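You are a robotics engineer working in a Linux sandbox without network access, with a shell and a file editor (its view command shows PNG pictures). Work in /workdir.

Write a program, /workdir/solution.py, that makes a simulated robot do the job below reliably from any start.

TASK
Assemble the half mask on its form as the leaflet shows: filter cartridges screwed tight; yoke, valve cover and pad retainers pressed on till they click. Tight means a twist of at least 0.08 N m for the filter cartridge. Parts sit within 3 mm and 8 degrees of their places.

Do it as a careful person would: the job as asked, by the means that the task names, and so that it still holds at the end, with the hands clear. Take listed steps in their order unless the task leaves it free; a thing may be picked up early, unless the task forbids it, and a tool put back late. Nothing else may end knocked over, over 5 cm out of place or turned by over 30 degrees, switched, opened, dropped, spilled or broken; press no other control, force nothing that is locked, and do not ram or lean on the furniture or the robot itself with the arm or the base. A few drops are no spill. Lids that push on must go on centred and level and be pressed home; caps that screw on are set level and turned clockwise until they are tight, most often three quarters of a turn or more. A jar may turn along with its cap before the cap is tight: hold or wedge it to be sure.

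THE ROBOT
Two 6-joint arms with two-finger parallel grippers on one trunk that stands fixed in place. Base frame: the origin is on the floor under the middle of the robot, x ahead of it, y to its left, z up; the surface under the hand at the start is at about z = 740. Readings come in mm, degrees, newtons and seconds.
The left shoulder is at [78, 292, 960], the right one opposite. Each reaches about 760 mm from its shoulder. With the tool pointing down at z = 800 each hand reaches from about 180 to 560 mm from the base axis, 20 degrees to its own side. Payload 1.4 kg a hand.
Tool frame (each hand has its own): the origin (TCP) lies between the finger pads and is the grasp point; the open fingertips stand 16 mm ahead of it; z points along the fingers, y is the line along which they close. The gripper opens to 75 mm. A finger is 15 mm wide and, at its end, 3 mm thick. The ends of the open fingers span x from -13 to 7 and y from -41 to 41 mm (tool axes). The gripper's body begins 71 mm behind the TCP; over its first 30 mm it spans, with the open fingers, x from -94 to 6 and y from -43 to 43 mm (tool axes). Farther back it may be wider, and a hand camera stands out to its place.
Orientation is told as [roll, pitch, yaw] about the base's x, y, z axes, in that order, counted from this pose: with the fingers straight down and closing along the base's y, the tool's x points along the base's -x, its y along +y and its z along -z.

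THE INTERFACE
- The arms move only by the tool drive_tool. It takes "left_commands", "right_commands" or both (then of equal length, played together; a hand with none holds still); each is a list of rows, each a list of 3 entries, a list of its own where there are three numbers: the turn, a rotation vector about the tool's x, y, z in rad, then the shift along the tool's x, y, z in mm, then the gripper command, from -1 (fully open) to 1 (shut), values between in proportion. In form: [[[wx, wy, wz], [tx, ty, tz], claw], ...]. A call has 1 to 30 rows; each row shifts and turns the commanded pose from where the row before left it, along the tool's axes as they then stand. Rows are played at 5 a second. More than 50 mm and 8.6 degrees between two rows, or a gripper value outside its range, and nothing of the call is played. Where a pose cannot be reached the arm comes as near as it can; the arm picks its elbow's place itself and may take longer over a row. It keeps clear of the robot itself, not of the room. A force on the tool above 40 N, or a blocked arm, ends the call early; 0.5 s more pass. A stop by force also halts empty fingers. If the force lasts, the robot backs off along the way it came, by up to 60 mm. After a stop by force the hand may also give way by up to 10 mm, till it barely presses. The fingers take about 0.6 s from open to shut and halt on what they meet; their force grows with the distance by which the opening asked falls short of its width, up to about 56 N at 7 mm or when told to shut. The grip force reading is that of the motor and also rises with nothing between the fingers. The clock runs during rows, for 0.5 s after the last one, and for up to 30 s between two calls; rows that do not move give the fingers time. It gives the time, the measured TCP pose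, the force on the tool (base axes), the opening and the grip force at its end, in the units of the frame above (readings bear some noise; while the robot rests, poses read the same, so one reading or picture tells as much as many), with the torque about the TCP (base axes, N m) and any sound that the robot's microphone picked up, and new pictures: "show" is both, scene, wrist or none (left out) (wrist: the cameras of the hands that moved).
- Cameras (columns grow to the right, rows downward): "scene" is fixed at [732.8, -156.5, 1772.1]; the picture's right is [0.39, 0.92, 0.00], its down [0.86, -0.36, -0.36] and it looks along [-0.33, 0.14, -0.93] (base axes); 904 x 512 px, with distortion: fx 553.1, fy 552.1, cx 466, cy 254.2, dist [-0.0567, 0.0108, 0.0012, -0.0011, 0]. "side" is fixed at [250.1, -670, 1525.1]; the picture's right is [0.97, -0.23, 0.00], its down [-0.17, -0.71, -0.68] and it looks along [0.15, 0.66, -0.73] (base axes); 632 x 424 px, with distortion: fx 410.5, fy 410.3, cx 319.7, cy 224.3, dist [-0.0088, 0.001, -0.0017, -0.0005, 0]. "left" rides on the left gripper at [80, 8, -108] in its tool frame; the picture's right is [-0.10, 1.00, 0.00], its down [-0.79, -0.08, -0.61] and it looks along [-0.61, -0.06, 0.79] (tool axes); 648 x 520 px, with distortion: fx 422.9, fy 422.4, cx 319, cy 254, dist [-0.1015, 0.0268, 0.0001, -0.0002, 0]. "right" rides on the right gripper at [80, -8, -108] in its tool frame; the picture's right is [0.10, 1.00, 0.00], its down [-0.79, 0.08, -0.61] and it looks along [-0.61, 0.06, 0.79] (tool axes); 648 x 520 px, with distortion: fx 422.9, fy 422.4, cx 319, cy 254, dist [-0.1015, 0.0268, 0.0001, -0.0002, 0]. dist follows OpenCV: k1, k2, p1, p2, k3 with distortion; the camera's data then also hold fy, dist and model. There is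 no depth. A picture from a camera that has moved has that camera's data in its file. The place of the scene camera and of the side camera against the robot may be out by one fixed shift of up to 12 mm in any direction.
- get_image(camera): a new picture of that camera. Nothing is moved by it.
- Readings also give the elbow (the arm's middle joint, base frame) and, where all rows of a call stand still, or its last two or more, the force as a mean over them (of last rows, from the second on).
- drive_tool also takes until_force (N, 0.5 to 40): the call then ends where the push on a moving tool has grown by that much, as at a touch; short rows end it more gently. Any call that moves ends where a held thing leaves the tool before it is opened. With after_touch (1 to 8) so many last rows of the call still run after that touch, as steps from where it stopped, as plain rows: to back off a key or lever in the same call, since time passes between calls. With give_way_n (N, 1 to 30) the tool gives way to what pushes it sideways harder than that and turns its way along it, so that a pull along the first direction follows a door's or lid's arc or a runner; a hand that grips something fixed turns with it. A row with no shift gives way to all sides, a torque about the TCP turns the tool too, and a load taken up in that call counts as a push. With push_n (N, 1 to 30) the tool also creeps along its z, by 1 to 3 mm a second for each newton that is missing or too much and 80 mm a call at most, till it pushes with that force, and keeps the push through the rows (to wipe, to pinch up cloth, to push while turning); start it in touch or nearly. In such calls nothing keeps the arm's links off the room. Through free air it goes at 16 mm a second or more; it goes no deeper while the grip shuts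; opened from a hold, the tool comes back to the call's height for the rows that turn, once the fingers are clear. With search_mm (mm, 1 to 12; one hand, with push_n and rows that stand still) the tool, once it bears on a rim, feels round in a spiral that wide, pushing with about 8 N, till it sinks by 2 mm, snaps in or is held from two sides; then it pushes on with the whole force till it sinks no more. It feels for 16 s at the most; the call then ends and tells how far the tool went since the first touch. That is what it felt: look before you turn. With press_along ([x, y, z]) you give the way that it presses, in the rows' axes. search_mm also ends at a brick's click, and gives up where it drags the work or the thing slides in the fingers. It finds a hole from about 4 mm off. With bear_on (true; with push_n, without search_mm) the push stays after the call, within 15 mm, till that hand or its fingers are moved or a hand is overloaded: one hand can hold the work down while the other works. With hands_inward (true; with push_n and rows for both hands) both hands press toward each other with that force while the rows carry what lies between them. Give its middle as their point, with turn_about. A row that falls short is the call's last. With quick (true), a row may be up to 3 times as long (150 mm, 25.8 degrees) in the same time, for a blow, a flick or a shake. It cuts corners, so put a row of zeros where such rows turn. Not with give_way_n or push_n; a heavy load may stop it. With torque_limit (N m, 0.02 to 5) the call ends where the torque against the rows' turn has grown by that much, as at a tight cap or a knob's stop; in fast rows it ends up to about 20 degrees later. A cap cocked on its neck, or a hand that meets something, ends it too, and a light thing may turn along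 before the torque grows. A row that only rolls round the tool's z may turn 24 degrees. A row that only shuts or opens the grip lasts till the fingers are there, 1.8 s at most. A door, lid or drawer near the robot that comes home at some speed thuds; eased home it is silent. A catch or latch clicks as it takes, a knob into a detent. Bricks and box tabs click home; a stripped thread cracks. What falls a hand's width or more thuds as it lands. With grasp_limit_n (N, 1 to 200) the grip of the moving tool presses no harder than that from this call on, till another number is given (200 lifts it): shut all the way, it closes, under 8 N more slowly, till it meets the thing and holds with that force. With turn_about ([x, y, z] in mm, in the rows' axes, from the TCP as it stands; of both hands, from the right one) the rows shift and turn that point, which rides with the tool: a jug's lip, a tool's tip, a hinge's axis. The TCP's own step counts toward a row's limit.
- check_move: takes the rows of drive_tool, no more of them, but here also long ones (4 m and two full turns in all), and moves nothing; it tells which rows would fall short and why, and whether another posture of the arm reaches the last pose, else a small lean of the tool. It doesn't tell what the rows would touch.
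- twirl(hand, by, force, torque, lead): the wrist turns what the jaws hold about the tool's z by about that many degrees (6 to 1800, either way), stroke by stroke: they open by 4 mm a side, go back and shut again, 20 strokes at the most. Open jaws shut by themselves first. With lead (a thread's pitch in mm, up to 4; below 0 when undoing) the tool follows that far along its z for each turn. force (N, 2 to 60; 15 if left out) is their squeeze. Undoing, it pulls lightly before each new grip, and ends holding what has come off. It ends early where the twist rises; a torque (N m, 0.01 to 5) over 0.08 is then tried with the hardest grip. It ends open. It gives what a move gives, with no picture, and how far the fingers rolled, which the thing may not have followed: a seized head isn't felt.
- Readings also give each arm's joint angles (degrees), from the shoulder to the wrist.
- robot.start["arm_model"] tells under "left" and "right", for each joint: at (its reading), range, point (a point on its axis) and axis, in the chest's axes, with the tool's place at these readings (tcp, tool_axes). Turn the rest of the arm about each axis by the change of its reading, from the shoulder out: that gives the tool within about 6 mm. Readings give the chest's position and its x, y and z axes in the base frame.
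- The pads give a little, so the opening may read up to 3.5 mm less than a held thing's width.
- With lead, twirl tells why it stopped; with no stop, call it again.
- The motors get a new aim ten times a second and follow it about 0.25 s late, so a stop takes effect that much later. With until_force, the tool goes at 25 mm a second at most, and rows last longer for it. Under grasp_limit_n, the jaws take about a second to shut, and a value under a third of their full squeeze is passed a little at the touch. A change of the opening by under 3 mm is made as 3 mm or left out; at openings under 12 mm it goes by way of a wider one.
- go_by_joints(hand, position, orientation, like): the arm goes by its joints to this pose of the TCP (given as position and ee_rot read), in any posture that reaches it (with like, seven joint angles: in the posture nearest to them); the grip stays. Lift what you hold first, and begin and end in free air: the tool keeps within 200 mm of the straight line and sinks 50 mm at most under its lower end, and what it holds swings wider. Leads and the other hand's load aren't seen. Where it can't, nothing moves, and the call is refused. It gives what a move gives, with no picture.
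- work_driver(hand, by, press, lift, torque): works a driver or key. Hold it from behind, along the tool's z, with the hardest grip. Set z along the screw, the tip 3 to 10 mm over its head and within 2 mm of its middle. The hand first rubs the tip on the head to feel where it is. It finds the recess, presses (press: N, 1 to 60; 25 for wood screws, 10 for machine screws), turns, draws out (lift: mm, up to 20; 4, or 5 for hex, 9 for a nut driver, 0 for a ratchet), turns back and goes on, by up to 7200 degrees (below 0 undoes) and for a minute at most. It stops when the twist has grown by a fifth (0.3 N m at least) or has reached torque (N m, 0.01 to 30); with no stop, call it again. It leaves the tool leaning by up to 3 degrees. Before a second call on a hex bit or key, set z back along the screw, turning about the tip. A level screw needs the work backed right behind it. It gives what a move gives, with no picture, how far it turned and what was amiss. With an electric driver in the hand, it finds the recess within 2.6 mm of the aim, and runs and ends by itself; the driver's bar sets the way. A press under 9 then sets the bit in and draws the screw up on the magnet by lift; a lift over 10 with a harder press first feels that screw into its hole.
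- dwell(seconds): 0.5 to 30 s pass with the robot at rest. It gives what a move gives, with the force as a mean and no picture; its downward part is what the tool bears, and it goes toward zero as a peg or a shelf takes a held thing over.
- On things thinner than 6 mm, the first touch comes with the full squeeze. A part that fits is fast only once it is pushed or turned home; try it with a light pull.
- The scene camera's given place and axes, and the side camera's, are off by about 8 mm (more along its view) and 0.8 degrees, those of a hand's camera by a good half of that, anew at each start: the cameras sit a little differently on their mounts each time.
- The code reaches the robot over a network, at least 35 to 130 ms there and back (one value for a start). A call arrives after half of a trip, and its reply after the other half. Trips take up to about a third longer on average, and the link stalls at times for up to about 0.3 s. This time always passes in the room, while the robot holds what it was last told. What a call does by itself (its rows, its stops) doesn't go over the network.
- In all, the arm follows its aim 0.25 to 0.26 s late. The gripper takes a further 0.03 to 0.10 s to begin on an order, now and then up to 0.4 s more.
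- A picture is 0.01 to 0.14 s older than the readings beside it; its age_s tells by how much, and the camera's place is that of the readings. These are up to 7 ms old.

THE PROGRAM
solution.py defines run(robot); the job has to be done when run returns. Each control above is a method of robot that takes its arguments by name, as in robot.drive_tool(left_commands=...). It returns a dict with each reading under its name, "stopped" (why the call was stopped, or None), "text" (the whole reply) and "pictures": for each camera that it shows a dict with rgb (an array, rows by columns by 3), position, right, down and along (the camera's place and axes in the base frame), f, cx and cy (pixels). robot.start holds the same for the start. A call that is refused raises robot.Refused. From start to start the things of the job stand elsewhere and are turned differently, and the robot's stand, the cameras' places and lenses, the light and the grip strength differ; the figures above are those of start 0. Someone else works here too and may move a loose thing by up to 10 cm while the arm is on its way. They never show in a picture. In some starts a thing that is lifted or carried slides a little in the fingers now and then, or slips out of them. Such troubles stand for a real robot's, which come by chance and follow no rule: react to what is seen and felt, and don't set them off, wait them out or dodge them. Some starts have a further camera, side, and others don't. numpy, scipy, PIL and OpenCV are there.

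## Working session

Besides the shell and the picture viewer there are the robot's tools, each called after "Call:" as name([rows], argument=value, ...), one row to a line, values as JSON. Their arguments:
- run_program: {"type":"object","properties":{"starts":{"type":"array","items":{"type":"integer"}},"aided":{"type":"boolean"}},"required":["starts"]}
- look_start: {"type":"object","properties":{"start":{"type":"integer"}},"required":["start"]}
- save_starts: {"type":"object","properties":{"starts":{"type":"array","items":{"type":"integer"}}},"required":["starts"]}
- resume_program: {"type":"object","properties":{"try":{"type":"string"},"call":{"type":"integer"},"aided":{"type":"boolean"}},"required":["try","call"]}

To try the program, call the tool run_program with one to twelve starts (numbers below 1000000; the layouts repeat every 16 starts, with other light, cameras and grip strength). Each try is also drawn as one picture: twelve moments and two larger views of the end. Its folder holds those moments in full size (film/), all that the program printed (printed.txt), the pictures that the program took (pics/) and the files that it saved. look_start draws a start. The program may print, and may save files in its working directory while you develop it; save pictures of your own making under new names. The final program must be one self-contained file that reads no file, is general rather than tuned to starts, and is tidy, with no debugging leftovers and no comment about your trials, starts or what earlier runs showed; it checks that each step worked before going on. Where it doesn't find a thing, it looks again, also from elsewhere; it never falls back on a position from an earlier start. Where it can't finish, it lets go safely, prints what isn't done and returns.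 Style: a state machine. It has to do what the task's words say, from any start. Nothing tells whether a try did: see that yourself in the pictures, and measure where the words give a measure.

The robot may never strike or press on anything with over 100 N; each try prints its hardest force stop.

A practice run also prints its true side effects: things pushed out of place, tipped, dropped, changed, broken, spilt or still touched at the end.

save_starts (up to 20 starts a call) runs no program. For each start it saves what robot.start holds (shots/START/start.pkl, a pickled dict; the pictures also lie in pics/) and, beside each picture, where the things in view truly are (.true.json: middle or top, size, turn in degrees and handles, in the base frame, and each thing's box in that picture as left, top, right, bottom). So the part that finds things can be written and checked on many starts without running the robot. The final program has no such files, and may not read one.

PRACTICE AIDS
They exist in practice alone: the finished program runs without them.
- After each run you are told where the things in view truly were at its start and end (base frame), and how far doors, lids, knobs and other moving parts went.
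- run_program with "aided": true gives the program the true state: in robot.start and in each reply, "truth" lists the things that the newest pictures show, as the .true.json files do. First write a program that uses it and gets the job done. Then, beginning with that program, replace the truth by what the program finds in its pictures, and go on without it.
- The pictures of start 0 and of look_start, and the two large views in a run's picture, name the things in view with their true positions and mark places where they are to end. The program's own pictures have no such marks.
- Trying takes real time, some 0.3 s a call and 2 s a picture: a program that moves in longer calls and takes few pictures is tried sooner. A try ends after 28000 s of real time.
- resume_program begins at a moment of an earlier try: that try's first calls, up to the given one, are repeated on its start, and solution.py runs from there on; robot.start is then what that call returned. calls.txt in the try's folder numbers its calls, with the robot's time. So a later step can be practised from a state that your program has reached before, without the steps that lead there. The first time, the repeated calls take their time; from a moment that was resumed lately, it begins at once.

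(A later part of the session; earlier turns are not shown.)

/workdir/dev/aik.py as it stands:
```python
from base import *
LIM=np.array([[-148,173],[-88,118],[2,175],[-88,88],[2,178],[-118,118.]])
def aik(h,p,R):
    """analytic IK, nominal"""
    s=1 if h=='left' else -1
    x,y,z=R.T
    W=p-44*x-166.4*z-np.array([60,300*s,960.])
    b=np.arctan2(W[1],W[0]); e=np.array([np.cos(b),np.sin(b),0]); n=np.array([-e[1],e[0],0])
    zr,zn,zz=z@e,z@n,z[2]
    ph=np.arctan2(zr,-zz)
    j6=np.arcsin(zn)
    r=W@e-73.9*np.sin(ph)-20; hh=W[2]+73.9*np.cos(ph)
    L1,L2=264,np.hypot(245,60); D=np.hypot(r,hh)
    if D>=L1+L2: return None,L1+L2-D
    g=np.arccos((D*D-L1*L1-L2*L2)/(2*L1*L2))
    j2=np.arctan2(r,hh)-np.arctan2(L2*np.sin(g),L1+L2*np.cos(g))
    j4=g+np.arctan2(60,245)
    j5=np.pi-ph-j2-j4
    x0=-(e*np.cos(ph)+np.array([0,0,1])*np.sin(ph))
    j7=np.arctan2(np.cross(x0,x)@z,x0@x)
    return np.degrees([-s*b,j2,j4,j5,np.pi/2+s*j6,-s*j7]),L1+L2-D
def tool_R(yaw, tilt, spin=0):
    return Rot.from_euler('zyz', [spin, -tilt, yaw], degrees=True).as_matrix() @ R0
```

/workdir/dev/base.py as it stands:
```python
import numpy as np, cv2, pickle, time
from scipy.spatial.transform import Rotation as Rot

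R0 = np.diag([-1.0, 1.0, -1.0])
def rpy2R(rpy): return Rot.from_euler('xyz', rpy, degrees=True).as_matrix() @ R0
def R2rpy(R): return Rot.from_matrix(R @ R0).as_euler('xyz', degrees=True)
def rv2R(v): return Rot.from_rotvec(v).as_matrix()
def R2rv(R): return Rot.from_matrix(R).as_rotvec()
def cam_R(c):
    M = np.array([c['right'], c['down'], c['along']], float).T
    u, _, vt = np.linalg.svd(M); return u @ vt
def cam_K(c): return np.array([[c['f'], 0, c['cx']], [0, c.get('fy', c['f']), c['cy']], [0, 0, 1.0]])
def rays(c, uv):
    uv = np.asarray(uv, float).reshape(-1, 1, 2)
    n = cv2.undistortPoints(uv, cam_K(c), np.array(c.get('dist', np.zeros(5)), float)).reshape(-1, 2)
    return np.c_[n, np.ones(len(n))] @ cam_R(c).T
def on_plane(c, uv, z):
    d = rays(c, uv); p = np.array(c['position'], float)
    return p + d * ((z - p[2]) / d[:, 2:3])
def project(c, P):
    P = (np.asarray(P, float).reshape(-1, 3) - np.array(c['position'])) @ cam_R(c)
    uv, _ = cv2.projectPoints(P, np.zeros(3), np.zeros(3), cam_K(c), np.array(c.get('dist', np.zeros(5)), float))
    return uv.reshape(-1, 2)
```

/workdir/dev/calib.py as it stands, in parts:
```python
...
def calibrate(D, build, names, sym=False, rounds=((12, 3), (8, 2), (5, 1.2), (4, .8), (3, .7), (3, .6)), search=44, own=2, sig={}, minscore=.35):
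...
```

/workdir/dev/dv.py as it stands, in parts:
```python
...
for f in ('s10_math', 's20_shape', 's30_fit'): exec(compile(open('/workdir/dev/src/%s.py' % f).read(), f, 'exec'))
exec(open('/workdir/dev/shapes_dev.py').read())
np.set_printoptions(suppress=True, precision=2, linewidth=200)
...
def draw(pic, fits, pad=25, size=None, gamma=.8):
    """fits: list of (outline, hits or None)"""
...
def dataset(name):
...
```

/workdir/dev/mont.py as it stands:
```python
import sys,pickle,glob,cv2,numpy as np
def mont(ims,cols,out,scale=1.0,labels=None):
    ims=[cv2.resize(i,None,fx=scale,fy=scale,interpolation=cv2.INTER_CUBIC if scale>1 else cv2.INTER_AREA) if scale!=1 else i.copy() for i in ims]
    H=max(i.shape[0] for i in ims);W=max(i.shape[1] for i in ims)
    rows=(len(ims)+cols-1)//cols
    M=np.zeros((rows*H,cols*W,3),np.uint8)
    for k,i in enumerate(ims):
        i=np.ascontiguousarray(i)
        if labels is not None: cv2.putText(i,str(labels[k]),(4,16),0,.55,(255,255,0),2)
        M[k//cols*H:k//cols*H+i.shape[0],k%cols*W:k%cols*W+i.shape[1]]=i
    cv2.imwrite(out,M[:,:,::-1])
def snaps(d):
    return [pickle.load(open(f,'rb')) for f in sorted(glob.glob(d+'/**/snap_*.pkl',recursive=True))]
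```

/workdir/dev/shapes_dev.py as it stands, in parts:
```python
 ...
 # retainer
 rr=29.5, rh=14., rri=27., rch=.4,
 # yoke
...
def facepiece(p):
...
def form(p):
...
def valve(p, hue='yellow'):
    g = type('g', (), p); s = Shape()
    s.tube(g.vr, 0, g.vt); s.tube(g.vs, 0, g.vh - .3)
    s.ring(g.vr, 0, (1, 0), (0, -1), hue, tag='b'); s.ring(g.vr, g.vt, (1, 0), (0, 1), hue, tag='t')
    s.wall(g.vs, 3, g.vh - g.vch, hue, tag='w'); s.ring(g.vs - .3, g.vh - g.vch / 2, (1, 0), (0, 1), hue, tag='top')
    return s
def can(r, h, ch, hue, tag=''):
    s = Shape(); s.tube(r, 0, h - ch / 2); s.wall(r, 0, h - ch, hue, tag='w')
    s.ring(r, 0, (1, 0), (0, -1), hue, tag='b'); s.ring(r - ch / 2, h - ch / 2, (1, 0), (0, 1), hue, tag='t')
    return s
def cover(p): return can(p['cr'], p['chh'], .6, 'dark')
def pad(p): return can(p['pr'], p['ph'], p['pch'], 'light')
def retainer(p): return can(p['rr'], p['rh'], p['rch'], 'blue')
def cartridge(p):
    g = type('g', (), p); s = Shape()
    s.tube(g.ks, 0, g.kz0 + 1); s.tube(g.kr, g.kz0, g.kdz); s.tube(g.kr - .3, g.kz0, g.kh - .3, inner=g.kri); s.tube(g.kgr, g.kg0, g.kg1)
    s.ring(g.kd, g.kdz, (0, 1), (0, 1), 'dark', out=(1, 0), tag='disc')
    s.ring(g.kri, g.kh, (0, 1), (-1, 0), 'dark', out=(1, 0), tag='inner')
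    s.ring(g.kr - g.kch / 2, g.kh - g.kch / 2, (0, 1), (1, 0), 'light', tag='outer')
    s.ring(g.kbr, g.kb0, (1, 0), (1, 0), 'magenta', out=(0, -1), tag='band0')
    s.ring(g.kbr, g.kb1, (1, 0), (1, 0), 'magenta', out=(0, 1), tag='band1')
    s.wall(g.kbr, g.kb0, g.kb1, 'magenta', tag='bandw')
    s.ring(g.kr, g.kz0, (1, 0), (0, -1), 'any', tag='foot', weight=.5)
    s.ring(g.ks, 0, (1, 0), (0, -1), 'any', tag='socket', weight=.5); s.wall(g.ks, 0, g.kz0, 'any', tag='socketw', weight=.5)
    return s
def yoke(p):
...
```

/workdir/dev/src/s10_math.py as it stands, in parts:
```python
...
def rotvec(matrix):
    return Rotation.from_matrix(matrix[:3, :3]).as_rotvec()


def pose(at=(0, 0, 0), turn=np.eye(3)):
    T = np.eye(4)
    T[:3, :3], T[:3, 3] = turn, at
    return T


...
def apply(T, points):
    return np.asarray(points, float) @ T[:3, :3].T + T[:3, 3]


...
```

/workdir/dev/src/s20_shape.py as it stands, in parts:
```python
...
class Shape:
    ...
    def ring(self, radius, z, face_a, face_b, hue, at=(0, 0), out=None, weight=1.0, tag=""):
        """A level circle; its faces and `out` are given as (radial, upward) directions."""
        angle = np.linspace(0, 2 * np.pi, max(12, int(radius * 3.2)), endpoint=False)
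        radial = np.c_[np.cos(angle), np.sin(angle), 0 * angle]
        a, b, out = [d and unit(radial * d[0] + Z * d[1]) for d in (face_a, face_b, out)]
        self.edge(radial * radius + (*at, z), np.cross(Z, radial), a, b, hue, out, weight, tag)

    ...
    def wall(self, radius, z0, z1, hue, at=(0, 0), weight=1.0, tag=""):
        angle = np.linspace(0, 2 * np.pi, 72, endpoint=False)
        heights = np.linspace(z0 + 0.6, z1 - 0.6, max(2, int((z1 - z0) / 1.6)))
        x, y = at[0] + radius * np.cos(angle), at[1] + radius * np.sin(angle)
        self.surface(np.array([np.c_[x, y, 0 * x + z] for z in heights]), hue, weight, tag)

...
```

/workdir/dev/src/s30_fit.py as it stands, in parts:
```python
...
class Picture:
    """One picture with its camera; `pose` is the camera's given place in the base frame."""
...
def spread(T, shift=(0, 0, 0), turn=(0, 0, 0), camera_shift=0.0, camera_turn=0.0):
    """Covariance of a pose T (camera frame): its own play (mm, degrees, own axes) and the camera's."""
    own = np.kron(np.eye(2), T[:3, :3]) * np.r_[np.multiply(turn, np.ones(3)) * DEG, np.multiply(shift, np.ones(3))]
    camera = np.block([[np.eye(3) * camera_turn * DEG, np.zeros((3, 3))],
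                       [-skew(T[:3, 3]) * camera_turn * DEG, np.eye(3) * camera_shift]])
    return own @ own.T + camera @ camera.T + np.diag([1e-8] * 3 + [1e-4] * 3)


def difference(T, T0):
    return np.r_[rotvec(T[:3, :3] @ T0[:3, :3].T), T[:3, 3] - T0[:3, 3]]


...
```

```bash
cd /workdir/dev; cat > t5.py <<'EOF'
from dv import *
from aik import aik
def readT(r,h): return pose(r[h+'_position'],Rotation.from_euler('xyz',r[h+'_ee_rot'],degrees=True).as_matrix()@DOWN)
F,poses=pickle.load(open('hand.pkl','rb'))
out=[]
for name,sh in (('mask facepiece',facepiece(P)),('form',form(P)),('strap yoke',yoke(P)),('filter cartridge',cartridge(P)),('pad retainer',retainer(P)),('valve cover',cover(P))):
    for d in dataset(name):
        h=d['hand']; Tr=readT(d['reading'],h); cam=Tr@inv(poses[d['st'],h])
        if name=='form': d['W'][2,3]=750
        G=inv(cam)@d['W']; f=Fit(d['pic'],sh,G,spread(G,2,(0,0,0 if name[0] in 'fpv' and name!='form' else 2),6,2.5),search=44,reaches=(10,7,4,3))
        if f.score<.65: continue
        out.append(dict(name=name,st=d['st'],h=h,id=d['id'],Tr=Tr,q=np.array(d['reading'][h+'_joint angles'])[[0,1,3,4,5,6]],W=d['W'],T=f.T,C=f.covariance,eye=poses[d['st'],h],F=d['reading'][h+'_force'],tq=d['reading'][h+'_wrist_torque']))
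pickle.dump(out,open('sag.pkl','wb'))
for o in out:
    if o['name']=='mask facepiece' or (o['name']=='form' and o['st']==0):
        Tt=o['W']@inv(o['T'])@o['eye']; qa=aik(o['h'],o['Tr'][:3,3],o['Tr'][:3,:3])[0]; qb=aik(o['h'],Tt[:3,3],Tt[:3,:3])[0]
        print(o['id'].ljust(6),o['h'][0],o['name'][:4],o['q'].round(0),'dp',(Tt[:3,3]-o['Tr'][:3,3]).round(1),'dw',(rotvec(Tt[:3,:3]@o['Tr'][:3,:3].T)/DEG).round(1),'dq',None if qb is None else (qb-qa).round(1))
EOF
time python t5.py
```

```text
0_8    l mask [16. 58. 37. 65. 90.  1.] dp [-2.  -1.2  2.7] dw [-0.7 -0.5  1.6] dq [ 0.1 -2.1  3.4 -2.   0.1  1.8]
0_9    l mask [ 17.  25. 111.  -1.  91.   1.] dp [-3.5  0.6  3.1] dw [-1.2 -0.2  1.3] dq [-0.  -1.2  1.4 -0.7  0.2  1.7]
0_10   l mask [ 26.  36.  87.  26. 117.  38.] dp [-1.8  0.1  3.3] dw [-1.1 -0.8  1.4] dq [ 0.  -1.   1.1 -0.4  0.2  1.8]
0_11   l mask [  6.  34.  91.  24.  64. -36.] dp [-3.7  1.2  2.9] dw [-0.7  0.1  1.6] dq [-0.2 -1.4  1.9 -1.3  0.1  1.8]
5_7    l mask [ 10.  31. 103.  56.  80.  47.] dp [ 0.7 -0.3  3.1] dw [-2.1 -1.4 -1.6] dq [-0.5 -1.   0.9 -1.1 -1.5 -2.4]
5_8    l mask [ 52.  19. 112.  57. 106. -62.] dp [-1.8 -4.3 -3.2] dw [-1.4  1.1 -1.1] dq [ 0.1 -0.2  0.4 -0.9 -1.6 -1.3]
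5_9    l mask [ 33.   4. 136.  24. 106.  41.] dp [-2.1 -0.8  2.7] dw [-0.7  0.6 -2.1] dq [-0.4 -0.9  0.2  0.2 -1.6 -2.1]
5_10   l mask [ 26.  18. 111.  46.  90.   0.] dp [ 0.  -2.1  2.3] dw [-1.3  0.  -1.9] dq [-0.1 -0.5  0.  -0.1 -1.3 -1.9]
5_11   l mask [  15.   12.  122.   50.   71. -101.] dp [ 1.4 -4.7  3.5] dw [-2.1 -1.2 -1.6] dq [-0.2 -1.   0.5 -0.5 -1.7 -2. ]
5_12   l mask [ 7. 32. 87. 74. 78. 41.] dp [ 2.  -0.4  1.3] dw [-2.1 -1.3 -1.3] dq [-0.5 -0.5  0.4 -1.  -1.5 -2.2]
5_13   l mask [ 15. -18. 157.   5.  71. -24.] dp [-0.7 -0.9  4.8] dw [-0.2 -1.7 -2.1] dq [-0.2 -1.9  0.5  0.3 -1.2 -2.1]
5_14   l mask [12. 37. 80. 78. 80. 30.] dp [ 3.  -0.8  0. ] dw [-2.5 -0.7 -1.2] dq [-0.6  0.  -0.  -0.8 -1.8 -2.3]
5_15   l mask [24. 37. 81. 75. 88.  6.] dp [ 2.9 -1.2 -0.4] dw [-2.5 -0.1 -1.1] dq [-0.6 -0.2  0.2 -0.9 -1.8 -2.2]
5_16   l mask [ 17.  13. 105.  62.  90.  57.] dp [-0.8 -1.5  3.3] dw [-1.8 -0.  -1.9] dq [-0.4 -0.4 -0.  -0.1 -1.7 -2.3]
5_17   l mask [ 29.  14. 119.  43.  88. -32.] dp [ 0.6 -2.6  2.1] dw [-1.6 -0.2 -1.8] dq [-0.2 -0.8  0.3 -0.4 -1.5 -1.9]
5_18   l mask [ 18.   6. 122.  50.  78. -80.] dp [ 0.6 -4.2  2.8] dw [-1.8 -0.8 -1.8] dq [-0.1 -1.   0.4 -0.3 -1.6 -1.9]
14_7   l mask [14. 37. 88. 58. 87. 43.] dp [1.6 0.3 1.5] dw [ 1.6 -1.2  1. ] dq [ 0.6 -0.8  0.5 -0.6  1.8  1.6]
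14_8   l mask [ 28.  36.  90.  58.  91. -25.] dp [ 0.9 -0.3  2.7] dw [ 1.1 -1.5  1.3] dq [ 0.5 -0.6  0.3 -0.5  1.6  1.9]
14_9   l mask [ 24.  21. 107.  48. 100.  69.] dp [2.  1.  2.7] dw [ 0.8 -1.6  1.3] dq [ 0.4 -0.9  0.5 -0.5  1.5  1.6]
14_10  l mask [16. 27. 93. 59. 92. 51.] dp [1.9 0.2 1.7] dw [ 1.3 -1.2  1.2] dq [ 0.5 -0.6  0.2 -0.3  1.7  1.7]
14_11  l mask [ 23.  20. 108.  45.  91.   4.] dp [1.1 0.8 2.6] dw [ 1.2 -1.2  1.6] dq [ 0.4 -0.6  0.2 -0.1  1.8  1.9]
14_12  l mask [ 24.  18. 117.  28. 101.  32.] dp [0.8 0.9 3.2] dw [ 0.5 -1.3  1.6] dq [ 0.4 -0.8  0.5 -0.2  1.6  1.7]
14_13  l mask [ 17. -10. 145.   8.  78. -16.] dp [-1.5  0.9  2.5] dw [ 0.3 -0.4  1.7] dq [ 0.7 -1.2  0.5  0.1  1.7  1.7]
14_14  l mask [ 26.  35.  83.  69.  92. -15.] dp [ 2.3 -0.5  1.9] dw [ 1.1 -1.8  1.2] dq [ 0.4 -0.6  0.3 -0.8  1.6  1.8]
14_15  l mask [ 34.  21. 109.  49. 114.  87.] dp [ 1.9 -0.1  3.7] dw [ 0.5 -2.   1.1] dq [ 0.6 -0.8  0.4 -0.2  1.6  1.9]
14_16  l mask [ 13.   2. 126.  34.  71. -44.] dp [-0.9  1.5  2.6] dw [ 1.1 -0.3  1.4] dq [ 0.5 -0.8  0.1  0.2  1.7  1.6]
14_17  l mask [ 10.  10. 125.  34.  66. -63.] dp [-1.2  1.6  2.8] dw [ 1.4 -0.2  1.3] dq [ 0.6 -1.   0.3  0.   1.8  1.7]
14_18  l mask [ 42.  12. 112.  52. 121.  82.] dp [ 1.9 -0.1  3.7] dw [ 0.2 -2.3  1.2] dq [ 0.7 -0.7  0.4 -0.2  1.8  2. ]
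15_17  r mask [37. 43. 79. 63. 85. 38.] dp [ 5.4 -9.8  1.8] dw [-3.   1.2 -0.8] dq [-1.   2.1 -3.7  4.3  1.7  0.1]
15_19  r mask [ 52.  31.  93.  60.  95. -49.] dp [  4.8 -10.    1.4] dw [-3.4  0.7 -0.6] dq [-0.9  1.9 -2.4  3.6  1.6 -0.2]
15_20  r mask [ 45.  28. 101.  52. 107.  93.] dp [  4.1 -11.1  -0.6] dw [-3.   1.2 -0.4] dq [-1.1  1.6 -2.2  3.3  1.3 -0.6]
15_21  r mask [ 49.  24.  95.  62. 106.  94.] dp [  6.2 -12.1  -1.4] dw [-3.1  0.8 -0.6] dq [-1.3  1.6 -1.9  3.   1.5 -0.7]
15_22  r mask [43. 24. 95. 56. 99. 59.] dp [  4.  -10.3  -1.5] dw [-2.9  1.4 -0.6] dq [-1.   2.  -2.5  3.5  1.2 -0.6]
15_23  r mask [ 49.  12. 122.  24. 101.  25.] dp [  4.1 -12.5  -3.9] dw [-3.1  1.4 -0.8] dq [-1.5  1.5 -1.5  3.   0.7 -1. ]
15_24  r mask [38. 30. 88. 61. 91. 58.] dp [ 4.3 -9.2 -0.5] dw [-2.8  1.6 -0.5] dq [-0.9  2.3 -3.3  3.9  1.3 -0.4]
15_25  r mask [ 48.  31.  83.  64.  90. -16.] dp [  5.4 -10.8   0.7] dw [-3.3  1.1 -0.9] dq [-1.1  2.2 -3.   4.   1.4 -0.2]
15_26  r mask [31. 43. 73. 72. 80. 48.] dp [ 3.1 -7.1  1.5] dw [-2.8  0.7 -0.4] dq [-0.3  1.6 -3.   3.4  2.   0.4]
15_27  r mask [ 48.   9. 125.  19.  96.  11.] dp [  3.7 -12.6  -4.9] dw [-2.9  1.6 -1. ] dq [-1.5  1.5 -1.4  3.   0.5 -0.9]
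15_28  r mask [ 33.  13. 119.  35.  64. -64.] dp [  0.4 -10.   -2.7] dw [-2.9  2.4 -0.7] dq [-0.9  2.  -2.5  4.3  1.  -0.5]
7_0    l mask [ 24.  44.  75.  27.  80. -16.] dp [-0.9  0.4  4.4] dw [ 0.6 -1.7 -0.5] dq [ 0.3 -1.5  2.  -1.6  0.9 -0.8]
7_1    l mask [ 42.  49.  70.  31. 126.  45.] dp [-2.6 -0.9  3.3] dw [ 0.7 -1.2 -0.6] dq [ 0.6 -1.1  1.8 -1.6  1.1 -0.8]
7_2    l mask [ 19.  63.  40.  55.  64. -47.] dp [-0.4 -0.9  2.9] dw [ 0.5 -1.7 -0.6] dq [ 0.4 -2.3  3.9 -2.7  0.9 -0.7]
7_3    l mask [ 23.  55.  56.  37.  72. -25.] dp [-0.1  1.1  2.7] dw [ 0.5 -1.6 -0.5] dq [ 0.2 -1.5  2.5 -2.   0.7 -0.9]
7_4    l mask [ 12.  60.  44.  55.  49. -60.] dp [-0.7 -0.2  3.3] dw [ 0.6 -1.9 -0.4] dq [ 0.3 -2.5  4.1 -2.9  0.8 -0.6]
7_5    l mask [ 32.  59.  50.  37. 106.  23.] dp [-1.4 -0.1  3. ] dw [ 0.6 -1.1 -0.6] dq [ 0.4 -1.5  2.6 -1.9  0.8 -0.8]
7_6    l mask [ 20.  49.  62.  38.  69. -31.] dp [-1.1 -1.1  3.3] dw [ 0.5 -1.6 -0.6] dq [ 0.4 -1.6  2.4 -1.9  0.8 -0.7]
7_7    l mask [ 18.  51.  60.  39.  63. -39.] dp [-1.1 -0.8  3.9] dw [ 0.5 -1.7 -0.5] dq [ 0.4 -1.7  2.5 -1.9  0.8 -0.7]
7_8    l mask [28. 67. 30. 61. 92.  6.] dp [0.6 0.1 3.3] dw [ 0.3 -1.4 -0.7] dq [ 0.2 -2.5  4.3 -2.9  0.7 -0.8]
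7_9    l mask [ 34.  56.  52.  44. 108.  31.] dp [-0.8 -0.1  3.6] dw [ 0.6 -1.2 -0.6] dq [ 0.4 -1.4  2.3 -1.8  0.9 -0.8]
7_10   l mask [ 34.  55.  48.  49. 108.  29.] dp [-1.2 -1.1  3.1] dw [ 0.5 -1.2 -0.7] dq [ 0.5 -1.5  2.4 -1.9  0.9 -0.8]
7_11   l mask [ 21.  41.  84.  18.  74. -21.] dp [-1.6 -0.7  4.6] dw [ 0.4 -1.8 -0.6] dq [ 0.4 -1.5  2.1 -1.8  0.7 -0.8]
0_12   l form [34. 51. 48. 56. 90.  1.] dp [ 8.4 -0.5  2. ] dw [-1.1 -0.2  0.8] dq [-0.7  1.6 -3.3  0.8 -0.7  0.5]
0_13   l form [ 34.  28. 103.  10.  91.   1.] dp [7.7 2.1 2.2] dw [-1.   0.   0.8] dq [-1.   0.5 -1.1  0.  -0.8  0.4]
0_14   l form [ 43.  40.  76.  36. 112.  35.] dp [9.1 0.2 2.6] dw [-0.8 -0.5  1. ] dq [-0.8  0.8 -1.8  0.2 -0.2  0.3]
0_15   l form [ 23.  38.  81.  33.  69. -33.] dp [9.3 2.6 3.2] dw [-0.6  0.2  1.1] dq [-0.8  1.3 -2.8  1.2 -0.4  0.6]
0_24   r form [30. 44. 60. 50. 90.  1.] dp [10.  -5.  -0.6] dw [ 1.4  2.6 -3. ] dq [-1.8  4.1 -7.4  4.9 -1.8  2.1]
0_25   r form [ 30.  24. 109.   7.  91.   1.] dp [ 7.9 -5.9 -3.4] dw [ 1.6  3.  -2.1] dq [-2.   2.  -3.1  2.9 -2.2  1.9]
0_26   r form [ 20.  33.  88.  30.  69. -34.] dp [ 8.6 -6.2 -0.1] dw [ 1.5  3.7 -2.5] dq [-1.8  3.3 -5.7  4.7 -2.   1.9]
0_27   r form [ 40.  35.  84.  33. 112.  36.] dp [12.  -7.2 -1.5] dw [ 1.4  1.8 -2.9] dq [-2.2  2.1 -3.6  2.7 -1.6  1.7]
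real	0m24.862s
user	0m35.817s
sys	0m1.262s
```

```bash
cd /workdir/dev; cat > src/s40_kinematics.py <<'EOF'


# ---------------------------------------------------------------- arm geometry

SIDE = {"left": 1.0, "right": -1.0}
LIMITS = np.array([[-148, 173], [-88, 118], [31, 175], [-88, 88], [2, 178], [-118, 118]], float)
UPPER_ARM, FOREARM, ELBOW_OFFSET, WRIST, HAND, TCP_OFFSET = 264.0, 245.0, 60.0, 73.9, 166.4, 44.0


def waist(hand):
    return np.array([60.0, 300.0 * SIDE[hand], 960.0])


def chain(hand, q):
    """Tool pose at joint angles q (degrees), with each joint's axis and a point on it."""
    s, (a, b, c, d, e, f) = SIDE[hand], np.multiply(q, DEG)
    out, normal = np.array([np.cos(a), -s * np.sin(a), 0]), np.array([s * np.sin(a), np.cos(a), 0])

    def link(angle):
        return out * np.sin(angle) + Z * np.cos(angle)

    shoulder = waist(hand) + 20 * out
    elbow = shoulder + UPPER_ARM * link(b)
    wrist = elbow + FOREARM * link(b + c) + ELBOW_OFFSET * link(b + c - np.pi / 2)
    ahead, back = link(b + c + d), link(b + c + d + np.pi / 2)
    palm = wrist + WRIST * ahead
    z = ahead * np.sin(e) - s * normal * np.cos(e)
    x = back * np.cos(f) - s * np.cross(z, back) * np.sin(f)
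    T = pose(palm + HAND * z + TCP_OFFSET * x, np.c_[x, np.cross(z, x), z])
    return T, np.array([-s * Z, normal, normal, normal, -s * back, -s * z]), np.array([waist(hand), shoulder, elbow, wrist, palm, palm])


def joints_for(hand, T):
    """Joint angles for tool poses (any leading shape); NaN where the arm is too short."""
    s, x, z = SIDE[hand], T[..., :3, 0], T[..., :3, 2]
    palm = T[..., :3, 3] - TCP_OFFSET * x - HAND * z - waist(hand)
    bearing = np.arctan2(palm[..., 1], palm[..., 0])
    out = np.stack([np.cos(bearing), np.sin(bearing), 0 * bearing], -1)
    tilt = np.arctan2((z * out).sum(-1), -z[..., 2])
    sideways = np.arcsin(np.clip(z[..., 1] * out[..., 0] - z[..., 0] * out[..., 1], -1, 1))
    r, h = np.hypot(palm[..., 0], palm[..., 1]) - WRIST * np.sin(tilt) - 20, palm[..., 2] + WRIST * np.cos(tilt)
    lower = np.hypot(FOREARM, ELBOW_OFFSET)
    cosine = (r * r + h * h - UPPER_ARM ** 2 - lower ** 2) / (2 * UPPER_ARM * lower)
    bend = np.where(cosine < 1, np.arccos(np.clip(cosine, -1, 1)), np.nan)
    shoulder = np.arctan2(r, h) - np.arctan2(lower * np.sin(bend), UPPER_ARM + lower * np.cos(bend))
    elbow = bend + np.arctan2(ELBOW_OFFSET, FOREARM)
    back = -out * np.cos(tilt)[..., None] - Z * np.sin(tilt)[..., None]
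    roll = np.arctan2((np.cross(back, x) * z).sum(-1), (back * x).sum(-1))
    return np.stack([-s * bearing, shoulder, elbow, np.pi - tilt - shoulder - elbow, np.pi / 2 + s * sideways, -s * roll], -1) / DEG


def slack(q):
    """Degrees to the nearest joint limit; negative where a pose is out of reach."""
    return np.nan_to_num(np.minimum(q - LIMITS[:, 0], LIMITS[:, 1] - q), nan=-99).min(-1)
EOF
cat > t6.py <<'EOF'
from dv import *
exec(open('src/s40_kinematics.py').read())
from scipy.optimize import least_squares
O=pickle.load(open('sag.pkl','rb'))
for o in O[::40]:
    T,A,Pt=chain(o['h'],o['q']); print((T[:3,3]-o['Tr'][:3,3]).round(1),(rotvec(T[:3,:3]@o['Tr'][:3,:3].T)/DEG).round(2),(joints_for(o['h'],T)-o['q']).round(3))
    for j in range(6):
        T2=chain(o['h'],o['q']+np.eye(6)[j]*.01)[0]; assert np.allclose((T2[:3,3]-T[:3,3])/.01/DEG,np.cross(A[j],T[:3,3]-Pt[j]),atol=.2),j
arms=sorted({(o['st'],o['h']) for o in O}); parts=sorted({(o['st'],o['name']) for o in O})
def feats(o):
    T,A,Pt=chain(o['h'],joints_for(o['h'],o['Tr'])); com=apply(T,[-35,0,-120])
    m=lambda p,j: A[j]@np.cross(p-Pt[j],-Z)/100
    return np.array([[0,m(com,1)*.9+m(Pt[3],1)*1.0+m(Pt[2],1)*1.7,m(com,2)*.9+m(Pt[3],2)*1.0,m(com,3)*.9,m(com,4)*.9,m(com,5)*.9]])[0]
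rows=[];rhs=[];raw=[]
n=6*len(arms)+4*len(parts)+6+6
last={}
for o in sorted(O,key=lambda o:(o['st'],int(o['id'].split('_')[1]))):
    q=joints_for(o['h'],o['Tr']); T,A,Pt=chain(o['h'],q); cam=T@inv(o['eye']); W=o['W']; G=inv(cam)@W
    e=difference(o['T'],G); Rc=cam[:3,:3].T
    H=np.zeros((6,n)); J=-np.vstack([Rc@A.T,Rc@np.cross(A,W[:3,3]-Pt).T])*DEG
    i=arms.index((o['st'],o['h'])); H[:,6*i:6*i+6]=J; H[:,-12:-6]=J*feats(o)
    prev=last.get((o['st'],o['h']),q); last[o['st'],o['h']]=q; H[:,-6:]=J*np.tanh((q-prev)/2)*[1,0,0,0,1,1]
    i=6*len(arms)+4*parts.index((o['st'],o['name'])); H[3:,i:i+3]=Rc; H[:3,i+3]=Rc@Z*DEG
    C=o['C']+spread(o['T'],0,0,0,0)+J@np.diag([.1,.1,.1,.15,.15,.15])**2@J.T
    if o['name'] not in('mask facepiece','form'): C=C+spread(o['T'],0,(2,2,100 if o['name']!='strap yoke' else 0))
    L=np.linalg.inv(np.linalg.cholesky(C)); rows.append(L@H); rhs.append(L@e); raw.append((o,H,e,J,cam))
sig=np.r_[np.tile([1,1,1,2,2,2],len(arms)),np.concatenate([[10,10,.3,3] if p[1]=='form' else [.4,.4,.3,.4] for p in parts]),np.ones(6),np.ones(6)]
w=np.ones(len(rows))
for it in range(6):
    A_=np.vstack([r*k for r,k in zip(rows,w)]+[np.diag(1/sig)]); b=np.concatenate([r*k for r,k in zip(rhs,w)]+[np.zeros(n)])
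    x=np.linalg.lstsq(A_,b,rcond=None)[0]; chi=np.array([np.linalg.norm(r@x-b_) for r,b_ in zip(rows,rhs)]); w=1/np.sqrt(1+(chi/4)**2)
sd=np.sqrt(np.diag(np.linalg.inv(A_.T@A_)))
print('chi',np.percentile(chi,[50,80,95]))
for i,a in enumerate(arms): print(a,x[6*i:6*i+6],sd[6*i:6*i+6])
print('sag',x[-12:-6],sd[-12:-6],'backlash',x[-6:],sd[-6:]); print('mean feats',np.mean([feats(o) for o in O],0),np.std([feats(o) for o in O],0))
for i,p in enumerate(parts):
    if p[1]=='form': print(p,x[6*len(arms)+4*i:][:4])
for nm in sorted({p[1] for p in parts}):
    R=np.array([np.r_[cam[:3,:3]@(e-H@x)[:3]/DEG,cam[:3,:3]@(e-H@x)[3:],(e-H@x)[5]] for o,H,e,J,cam in raw if o['name']==nm]); print(nm.ljust(18),len(R),'rms',np.sqrt((R**2).mean(0)),'med',np.median(R,0))
EOF
python t6.py
```

```text
[-0.  -0.3 -0.2] [-0.05  0.01 -0.07] [-0.  0. -0.  0.  0. -0.]
[ 0.2  0.6 -0.2] [ 0.01  0.04 -0.02] [-0.  0. -0.  0.  0. -0.]
[0.1 0.4 0.5] [ 0.04 -0.02 -0.  ] [-0.  0.  0. -0.  0.  0.]
[0.3 0.1 0.1] [ 0.02 -0.06  0.03] [-0.  0.  0. -0. -0. -0.]
chi [2.09 3.21 5.76]
(0, 'left') [-0.05 -1.51  0.97 -1.23 -0.09  1.22] [0.06 0.1  0.25 0.13 0.11 0.14]
(0, 'right') [-1.47 -0.54 -0.41  1.43 -1.24  2.64] [0.1  0.15 0.29 0.19 0.17 0.2 ]
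(5, 'left') [-0.42 -0.98  0.19 -0.49 -1.61 -2.52] [0.06 0.1  0.24 0.09 0.07 0.15]
(5, 'right') [-0.21  0.88 -0.41 -0.13  1.02 -2.11] [0.44 0.34 0.7  0.85 0.79 0.67]
(7, 'left') [ 0.35 -1.79  1.6  -1.98  0.67 -1.02] [0.04 0.13 0.29 0.13 0.08 0.11]
(7, 'right') [ 1.11 -0.37 -0.83  1.19  1.48 -2.78] [0.15 0.18 0.3  0.26 0.18 0.41]
(14, 'left') [ 0.52 -1.07  0.23 -0.48  1.67  1.71] [0.05 0.1  0.25 0.09 0.06 0.11]
(14, 'right') [-0.56 -1.32  0.65 -0.39 -0.91  0.57] [0.26 0.25 0.39 0.36 0.4  0.35]
(15, 'left') [-0.52 -1.13  0.29 -0.74 -2.33 -2.33] [0.24 0.46 0.67 0.69 0.32 0.42]
(15, 'right') [-0.74  1.09 -2.39  3.41  1.03  1.37] [0.07 0.11 0.25 0.11 0.08 0.17]
sag [-0.    0.04  0.04  1.14  0.47  0.  ] [1.   0.01 0.05 0.1  0.31 1.  ] backlash [-0.04  0.   -0.   -0.   -0.02 -0.06] [0.02 1.   1.   1.   0.03 0.03]
mean feats [ 0.    9.73  4.55  0.2   0.   -0.  ] [0.   2.77 0.48 0.28 0.08 0.  ]
(0, 'form') [-11.58  -2.45   0.19  -0.15]
(5, 'form') [19.71 27.55 -0.1   0.13]
(7, 'form') [23.47 21.55 -0.07  0.44]
(14, 'form') [ -8.59 -21.54  -0.04   0.01]
(15, 'form') [ 4.8  -1.4  -0.44 -1.43]
filter cartridge   18 rms [0.8  0.66 2.5  1.18 1.87 1.07 1.15] med [-0.17 -0.05 -1.48 -0.47 -0.36 -0.37  0.6 ]
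form               24 rms [0.22 0.38 0.2  1.16 1.64 1.32 0.84] med [-0.13  0.07  0.03 -0.12 -0.46 -0.41 -0.41]
mask facepiece     51 rms [0.3  0.22 0.11 1.06 1.66 1.31 1.12] med [ 0.05  0.01 -0.   -0.39  0.26  0.08 -0.16]
pad retainer       12 rms [1.06 1.26 2.4  2.55 3.66 1.06 1.2 ] med [-0.06 -0.32 -0.07  0.12 -1.15  0.14  0.15]
strap yoke         19 rms [1.47 0.65 0.24 1.31 1.13 1.05 1.46] med [ 0.72  0.45  0.    0.36 -0.03  0.1  -0.38]
valve cover        11 rms [0.54 0.79 1.89 0.97 1.27 1.5  1.4 ] med [ 0.24 -0.23 -0.74  1.08 -0.79 -0.37  0.59]
```

```bash
cd /workdir/dev; python - <<'EOF'
from dv import *
def readT(r,h): return pose(r[h+'_position'],Rotation.from_euler('xyz',r[h+'_ee_rot'],degrees=True).as_matrix()@DOWN)
for h in ('left','right'):
    M=[]
    for d in ('005_start0','008_start5','008_start14','008_start15','008_start7','006_start0'):
        for s in snaps('/workdir/runs/'+d):
            if s['cam']==h: M.append(inv(readT(s['reading'],h))@Picture(s['pictures'][h]).pose)
    M=np.array(M); np.set_printoptions(precision=4); print(len(M),np.median(M,0)[:3],M[:,:3,3].std(0), np.percentile(np.abs(M[:,:3,3]-np.median(M,0)[:3,3]).max(1),[25,50,75,95]))
    M=[]
    for st in range(16):
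        r=pickle.load(open('/workdir/shots/%d/start.pkl'%st,'rb')); M.append(inv(readT(r,h))@Picture(r['pictures'][h]).pose)
    print(np.median(M,0)[:3])
EOF
```

```text
124 [[  -0.0976   -0.7869   -0.6093   80.0197]
 [   0.9952   -0.0771   -0.0601    7.8623]
 [   0.0002   -0.6123    0.7906 -107.3208]] [0.4169 0.3018 0.2969] [0.2162 0.3347 0.4655 0.9171]
[[  -0.0971   -0.787    -0.6092   79.835 ]
 [   0.9953   -0.0772   -0.0594    7.8903]
 [  -0.0004   -0.6121    0.7908 -107.2182]]
85 [[   0.0977   -0.7869   -0.6093   79.8859]
 [   0.9952    0.0772    0.0598   -7.9428]
 [   0.       -0.6123    0.7906 -107.5396]] [0.3782 0.3863 0.3033] [0.36   0.4712 0.5815 0.8931]
[[   0.0979   -0.7867   -0.6096   79.6408]
 [   0.9952    0.0771    0.0601   -8.0212]
 [  -0.0004   -0.6125    0.7905 -107.5029]]
```

```bash
cd /workdir/dev; python - <<'EOF'
s=open('shapes_dev.py').read()
s=s.replace("def cover(p): return can(p['cr'], p['chh'], .6, 'dark')","""def cover(p):
    s=can(p['cr'], p['chh'], .6, 'dark'); s.ring(p['cri'],p['chh'],(0,1),(0,1),'any',out=(1,0),tag='in',weight=.6); return s""")
s=s.replace("def retainer(p): return can(p['rr'], p['rh'], p['rch'], 'blue')","""def retainer(p):
    s=can(p['rr'], p['rh'], p['rch'], 'blue')
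    for k in ('rri','rm0','rm1'): s.ring(p[k],p['rh'],(0,1),(0,1),'any',out=(1,0),tag=k,weight=.5)
    return s""")
s=s.replace("rr=29.5,","rr=29.5, rm0=12.8, rm1=14.3,").replace("p['pch'], 'light')","p['pch'], 'grey')")
s=s.replace("s.wall(g.vs, 3, g.vh - g.vch, hue, tag='w'); s.ring(g.vs - .3, g.vh - g.vch / 2, (1, 0), (0, 1), hue, tag='top')","s.wall(g.vs, 3, g.vh - g.vch, 'any', tag='w'); s.ring(g.vs - .3, g.vh - g.vch / 2, (1, 0), (0, 1), 'any', tag='top')")
s=s.replace("s.ring(g.kr - g.kch / 2, g.kh - g.kch / 2, (0, 1), (1, 0), 'light', tag='outer')","s.ring(g.kr - g.kch / 2, g.kh - g.kch / 2, (0, 1), (1, 0), 'any', tag='outer')\n    s.ring(g.kgr, g.kg1, (0,1),(1,0),'grey',tag='g1',weight=.4); s.wall(g.kgr,g.kg0,g.kg1,'grey',tag='gw',weight=.4)")
s=s.replace("s.ring(g.kbr, g.kb1, (1, 0), (1, 0), 'magenta', out=(0, 1), tag='band1')","s.ring(g.kbr, g.kb1, (1, 0), (1, 0), 'magenta', out=(0, 1), tag='band1')")
open('shapes_dev.py','w').write(s)
EOF
cat > t3.py <<'EOF'
from calib import *
out=[]
def go(names, build, pars, k=6, **kw):
    D=[]
    for n in names: D+=dataset(n)
    print(names[0]); calibrate(D, build, pars.split(), rounds=((3, .8), (3, .7), (3, .6)), minscore=.6, **kw)
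    D=[d for d in D if d['f'].count and d['f'].score>.4]; D=D[1::max(1,len(D)//k)][:k]
    out.extend((draw(d['pic'], [(d['f'].outline, d['f'].hits)], size=300, pad=12), d['id']) for d in D)
go(['inlet valve'], valve, 'vt vs vh', sym=True)
go(['valve cover'], cover, 'chh cri', sym=True)
go(['dust pad'], pad, 'ph', sym=True)
go(['pad retainer'], retainer, 'rh rri rm0 rm1', sym=True)
go(['filter cartridge'], cartridge, 'kri kd kdz kb0 kb1 kz0 ks kbr kgr kg1', sym=True, k=6)
go(['strap yoke'], yoke, 'yw ye ybw yb0 yb1 yfl yfw ysl ysw yes yew yeh ye0', k=6)
mont([o[0] for o in out], 6, '../tmp/m2.png', labels=[o[1] for o in out]); out.clear()
EOF
python t3.py | cut -c1-400
```

```text
inlet valve
vt=0.64(0.18) vs=4.54(0.05) vh=14.74(0.25)
scores [0.82 0.94 0.86 0.86 0.86 0.91 0.91 0.92 0.86 0.84 0.93 0.88 0.87 0.33]
{'b': 0.93, 't': 0.95, 'top': 0.63, 'w': 0.71}
valve cover
chh=24.87(0.13) cri=15.32(0.05)
scores [0.89 0.85 0.84 0.85 0.89 0.87 0.85 0.88 0.78 0.95 0.89]
{'b': 0.95, 'in': 0.82, 't': 0.82, 'w': 0.83}
dust pad
ph=9.77(0.18)
scores [0.83 0.87 0.83 0.78 0.58 0.54 0.82 0.75 0.82 0.82]
{'b': 0.77, 't': 0.75, 'w': 0.74}
pad retainer
rh=13.35(0.10) rri=26.25(0.04) rm0=12.01(0.05) rm1=13.70(0.07)
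scores [0.88 0.17 0.16 0.86 0.88 0.9  0.86 0.84 0.91 0.91 0.87 0.87 0.88 0.83 0.85]
{'b': 0.74, 'rm0': 0.73, 'rm1': 0.62, 'rri': 0.78, 't': 0.81, 'w': 0.73}
filter cartridge
kri=23.01(0.03) kd=20.94(0.03) kdz=32.00(0.06) kb0=12.42(0.13) kb1=23.17(0.11) kz0=10.35(0.12) ks=18.00(0.22) kbr=26.17(0.08) kgr=28.94(0.05) kg1=30.69(0.10)
scores [0.77 0.86 0.85 0.8  0.73 0.83 0.8  0.85 0.84 0.76 0.84 0.8  0.84 0.84 0.8  0.8  0.8  0.82 0.83]
{'band0': 0.94, 'band1': 0.98, 'disc': 0.93, 'foot': 0.85, 'g1': 0.73, 'gw': 0.74, 'inner': 0.84, 'outer': 0.67, 'socket': 0.58, 'socketw': 0.37}
strap yoke
yw=9.92(0.04) ye=9.97(0.05) ybw=5.74(0.03) yb0=2.68(0.08) yb1=12.00(0.06) yfl=12.11(0.05) yfw=7.33(0.03) ysl=8.40(0.07) ysw=3.76(0.05) yes=1.94(0.04) yew=6.95(0.07) yeh=12.14(0.05) ye0=2.27(0.08)
scores [0.87 0.77 0.52 0.77 0.79 0.35 0.26 0.32 0.18 0.85 0.73 0.83 0.79 0.81 0.82 0.72 0.64 0.84 0.77 0.78 0.79 0.76 0.77 0.72]
{'bar-1-1': 0.48, 'bar-11': 0.72, 'bar1-1': 0.68, 'bar11': 0.66, 'e-1000': 0.75, 'e-1001': 0.88, 'e-1010': 0.9, 'e-1011': 0.73, 'e-1100': 0.56, 'e-1101': 0.83, 'e-1110': 0.86, 'e-1111': 0.68, 'e-1200': 0.58, 'e-1201': 0.91, 'e-1210': 0.82, 'e-1211': 0.82, 'e-1h0': 0.81, 'e-1h1': 0.78, 'e1000': 0.53, 'e1001': 0.76, 'e1010': 0.76, 'e1011': 0.73, 'e1100': 0.5, 'e1101': 0.86, 'e1110': 0.51, 'e1111': 0
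```

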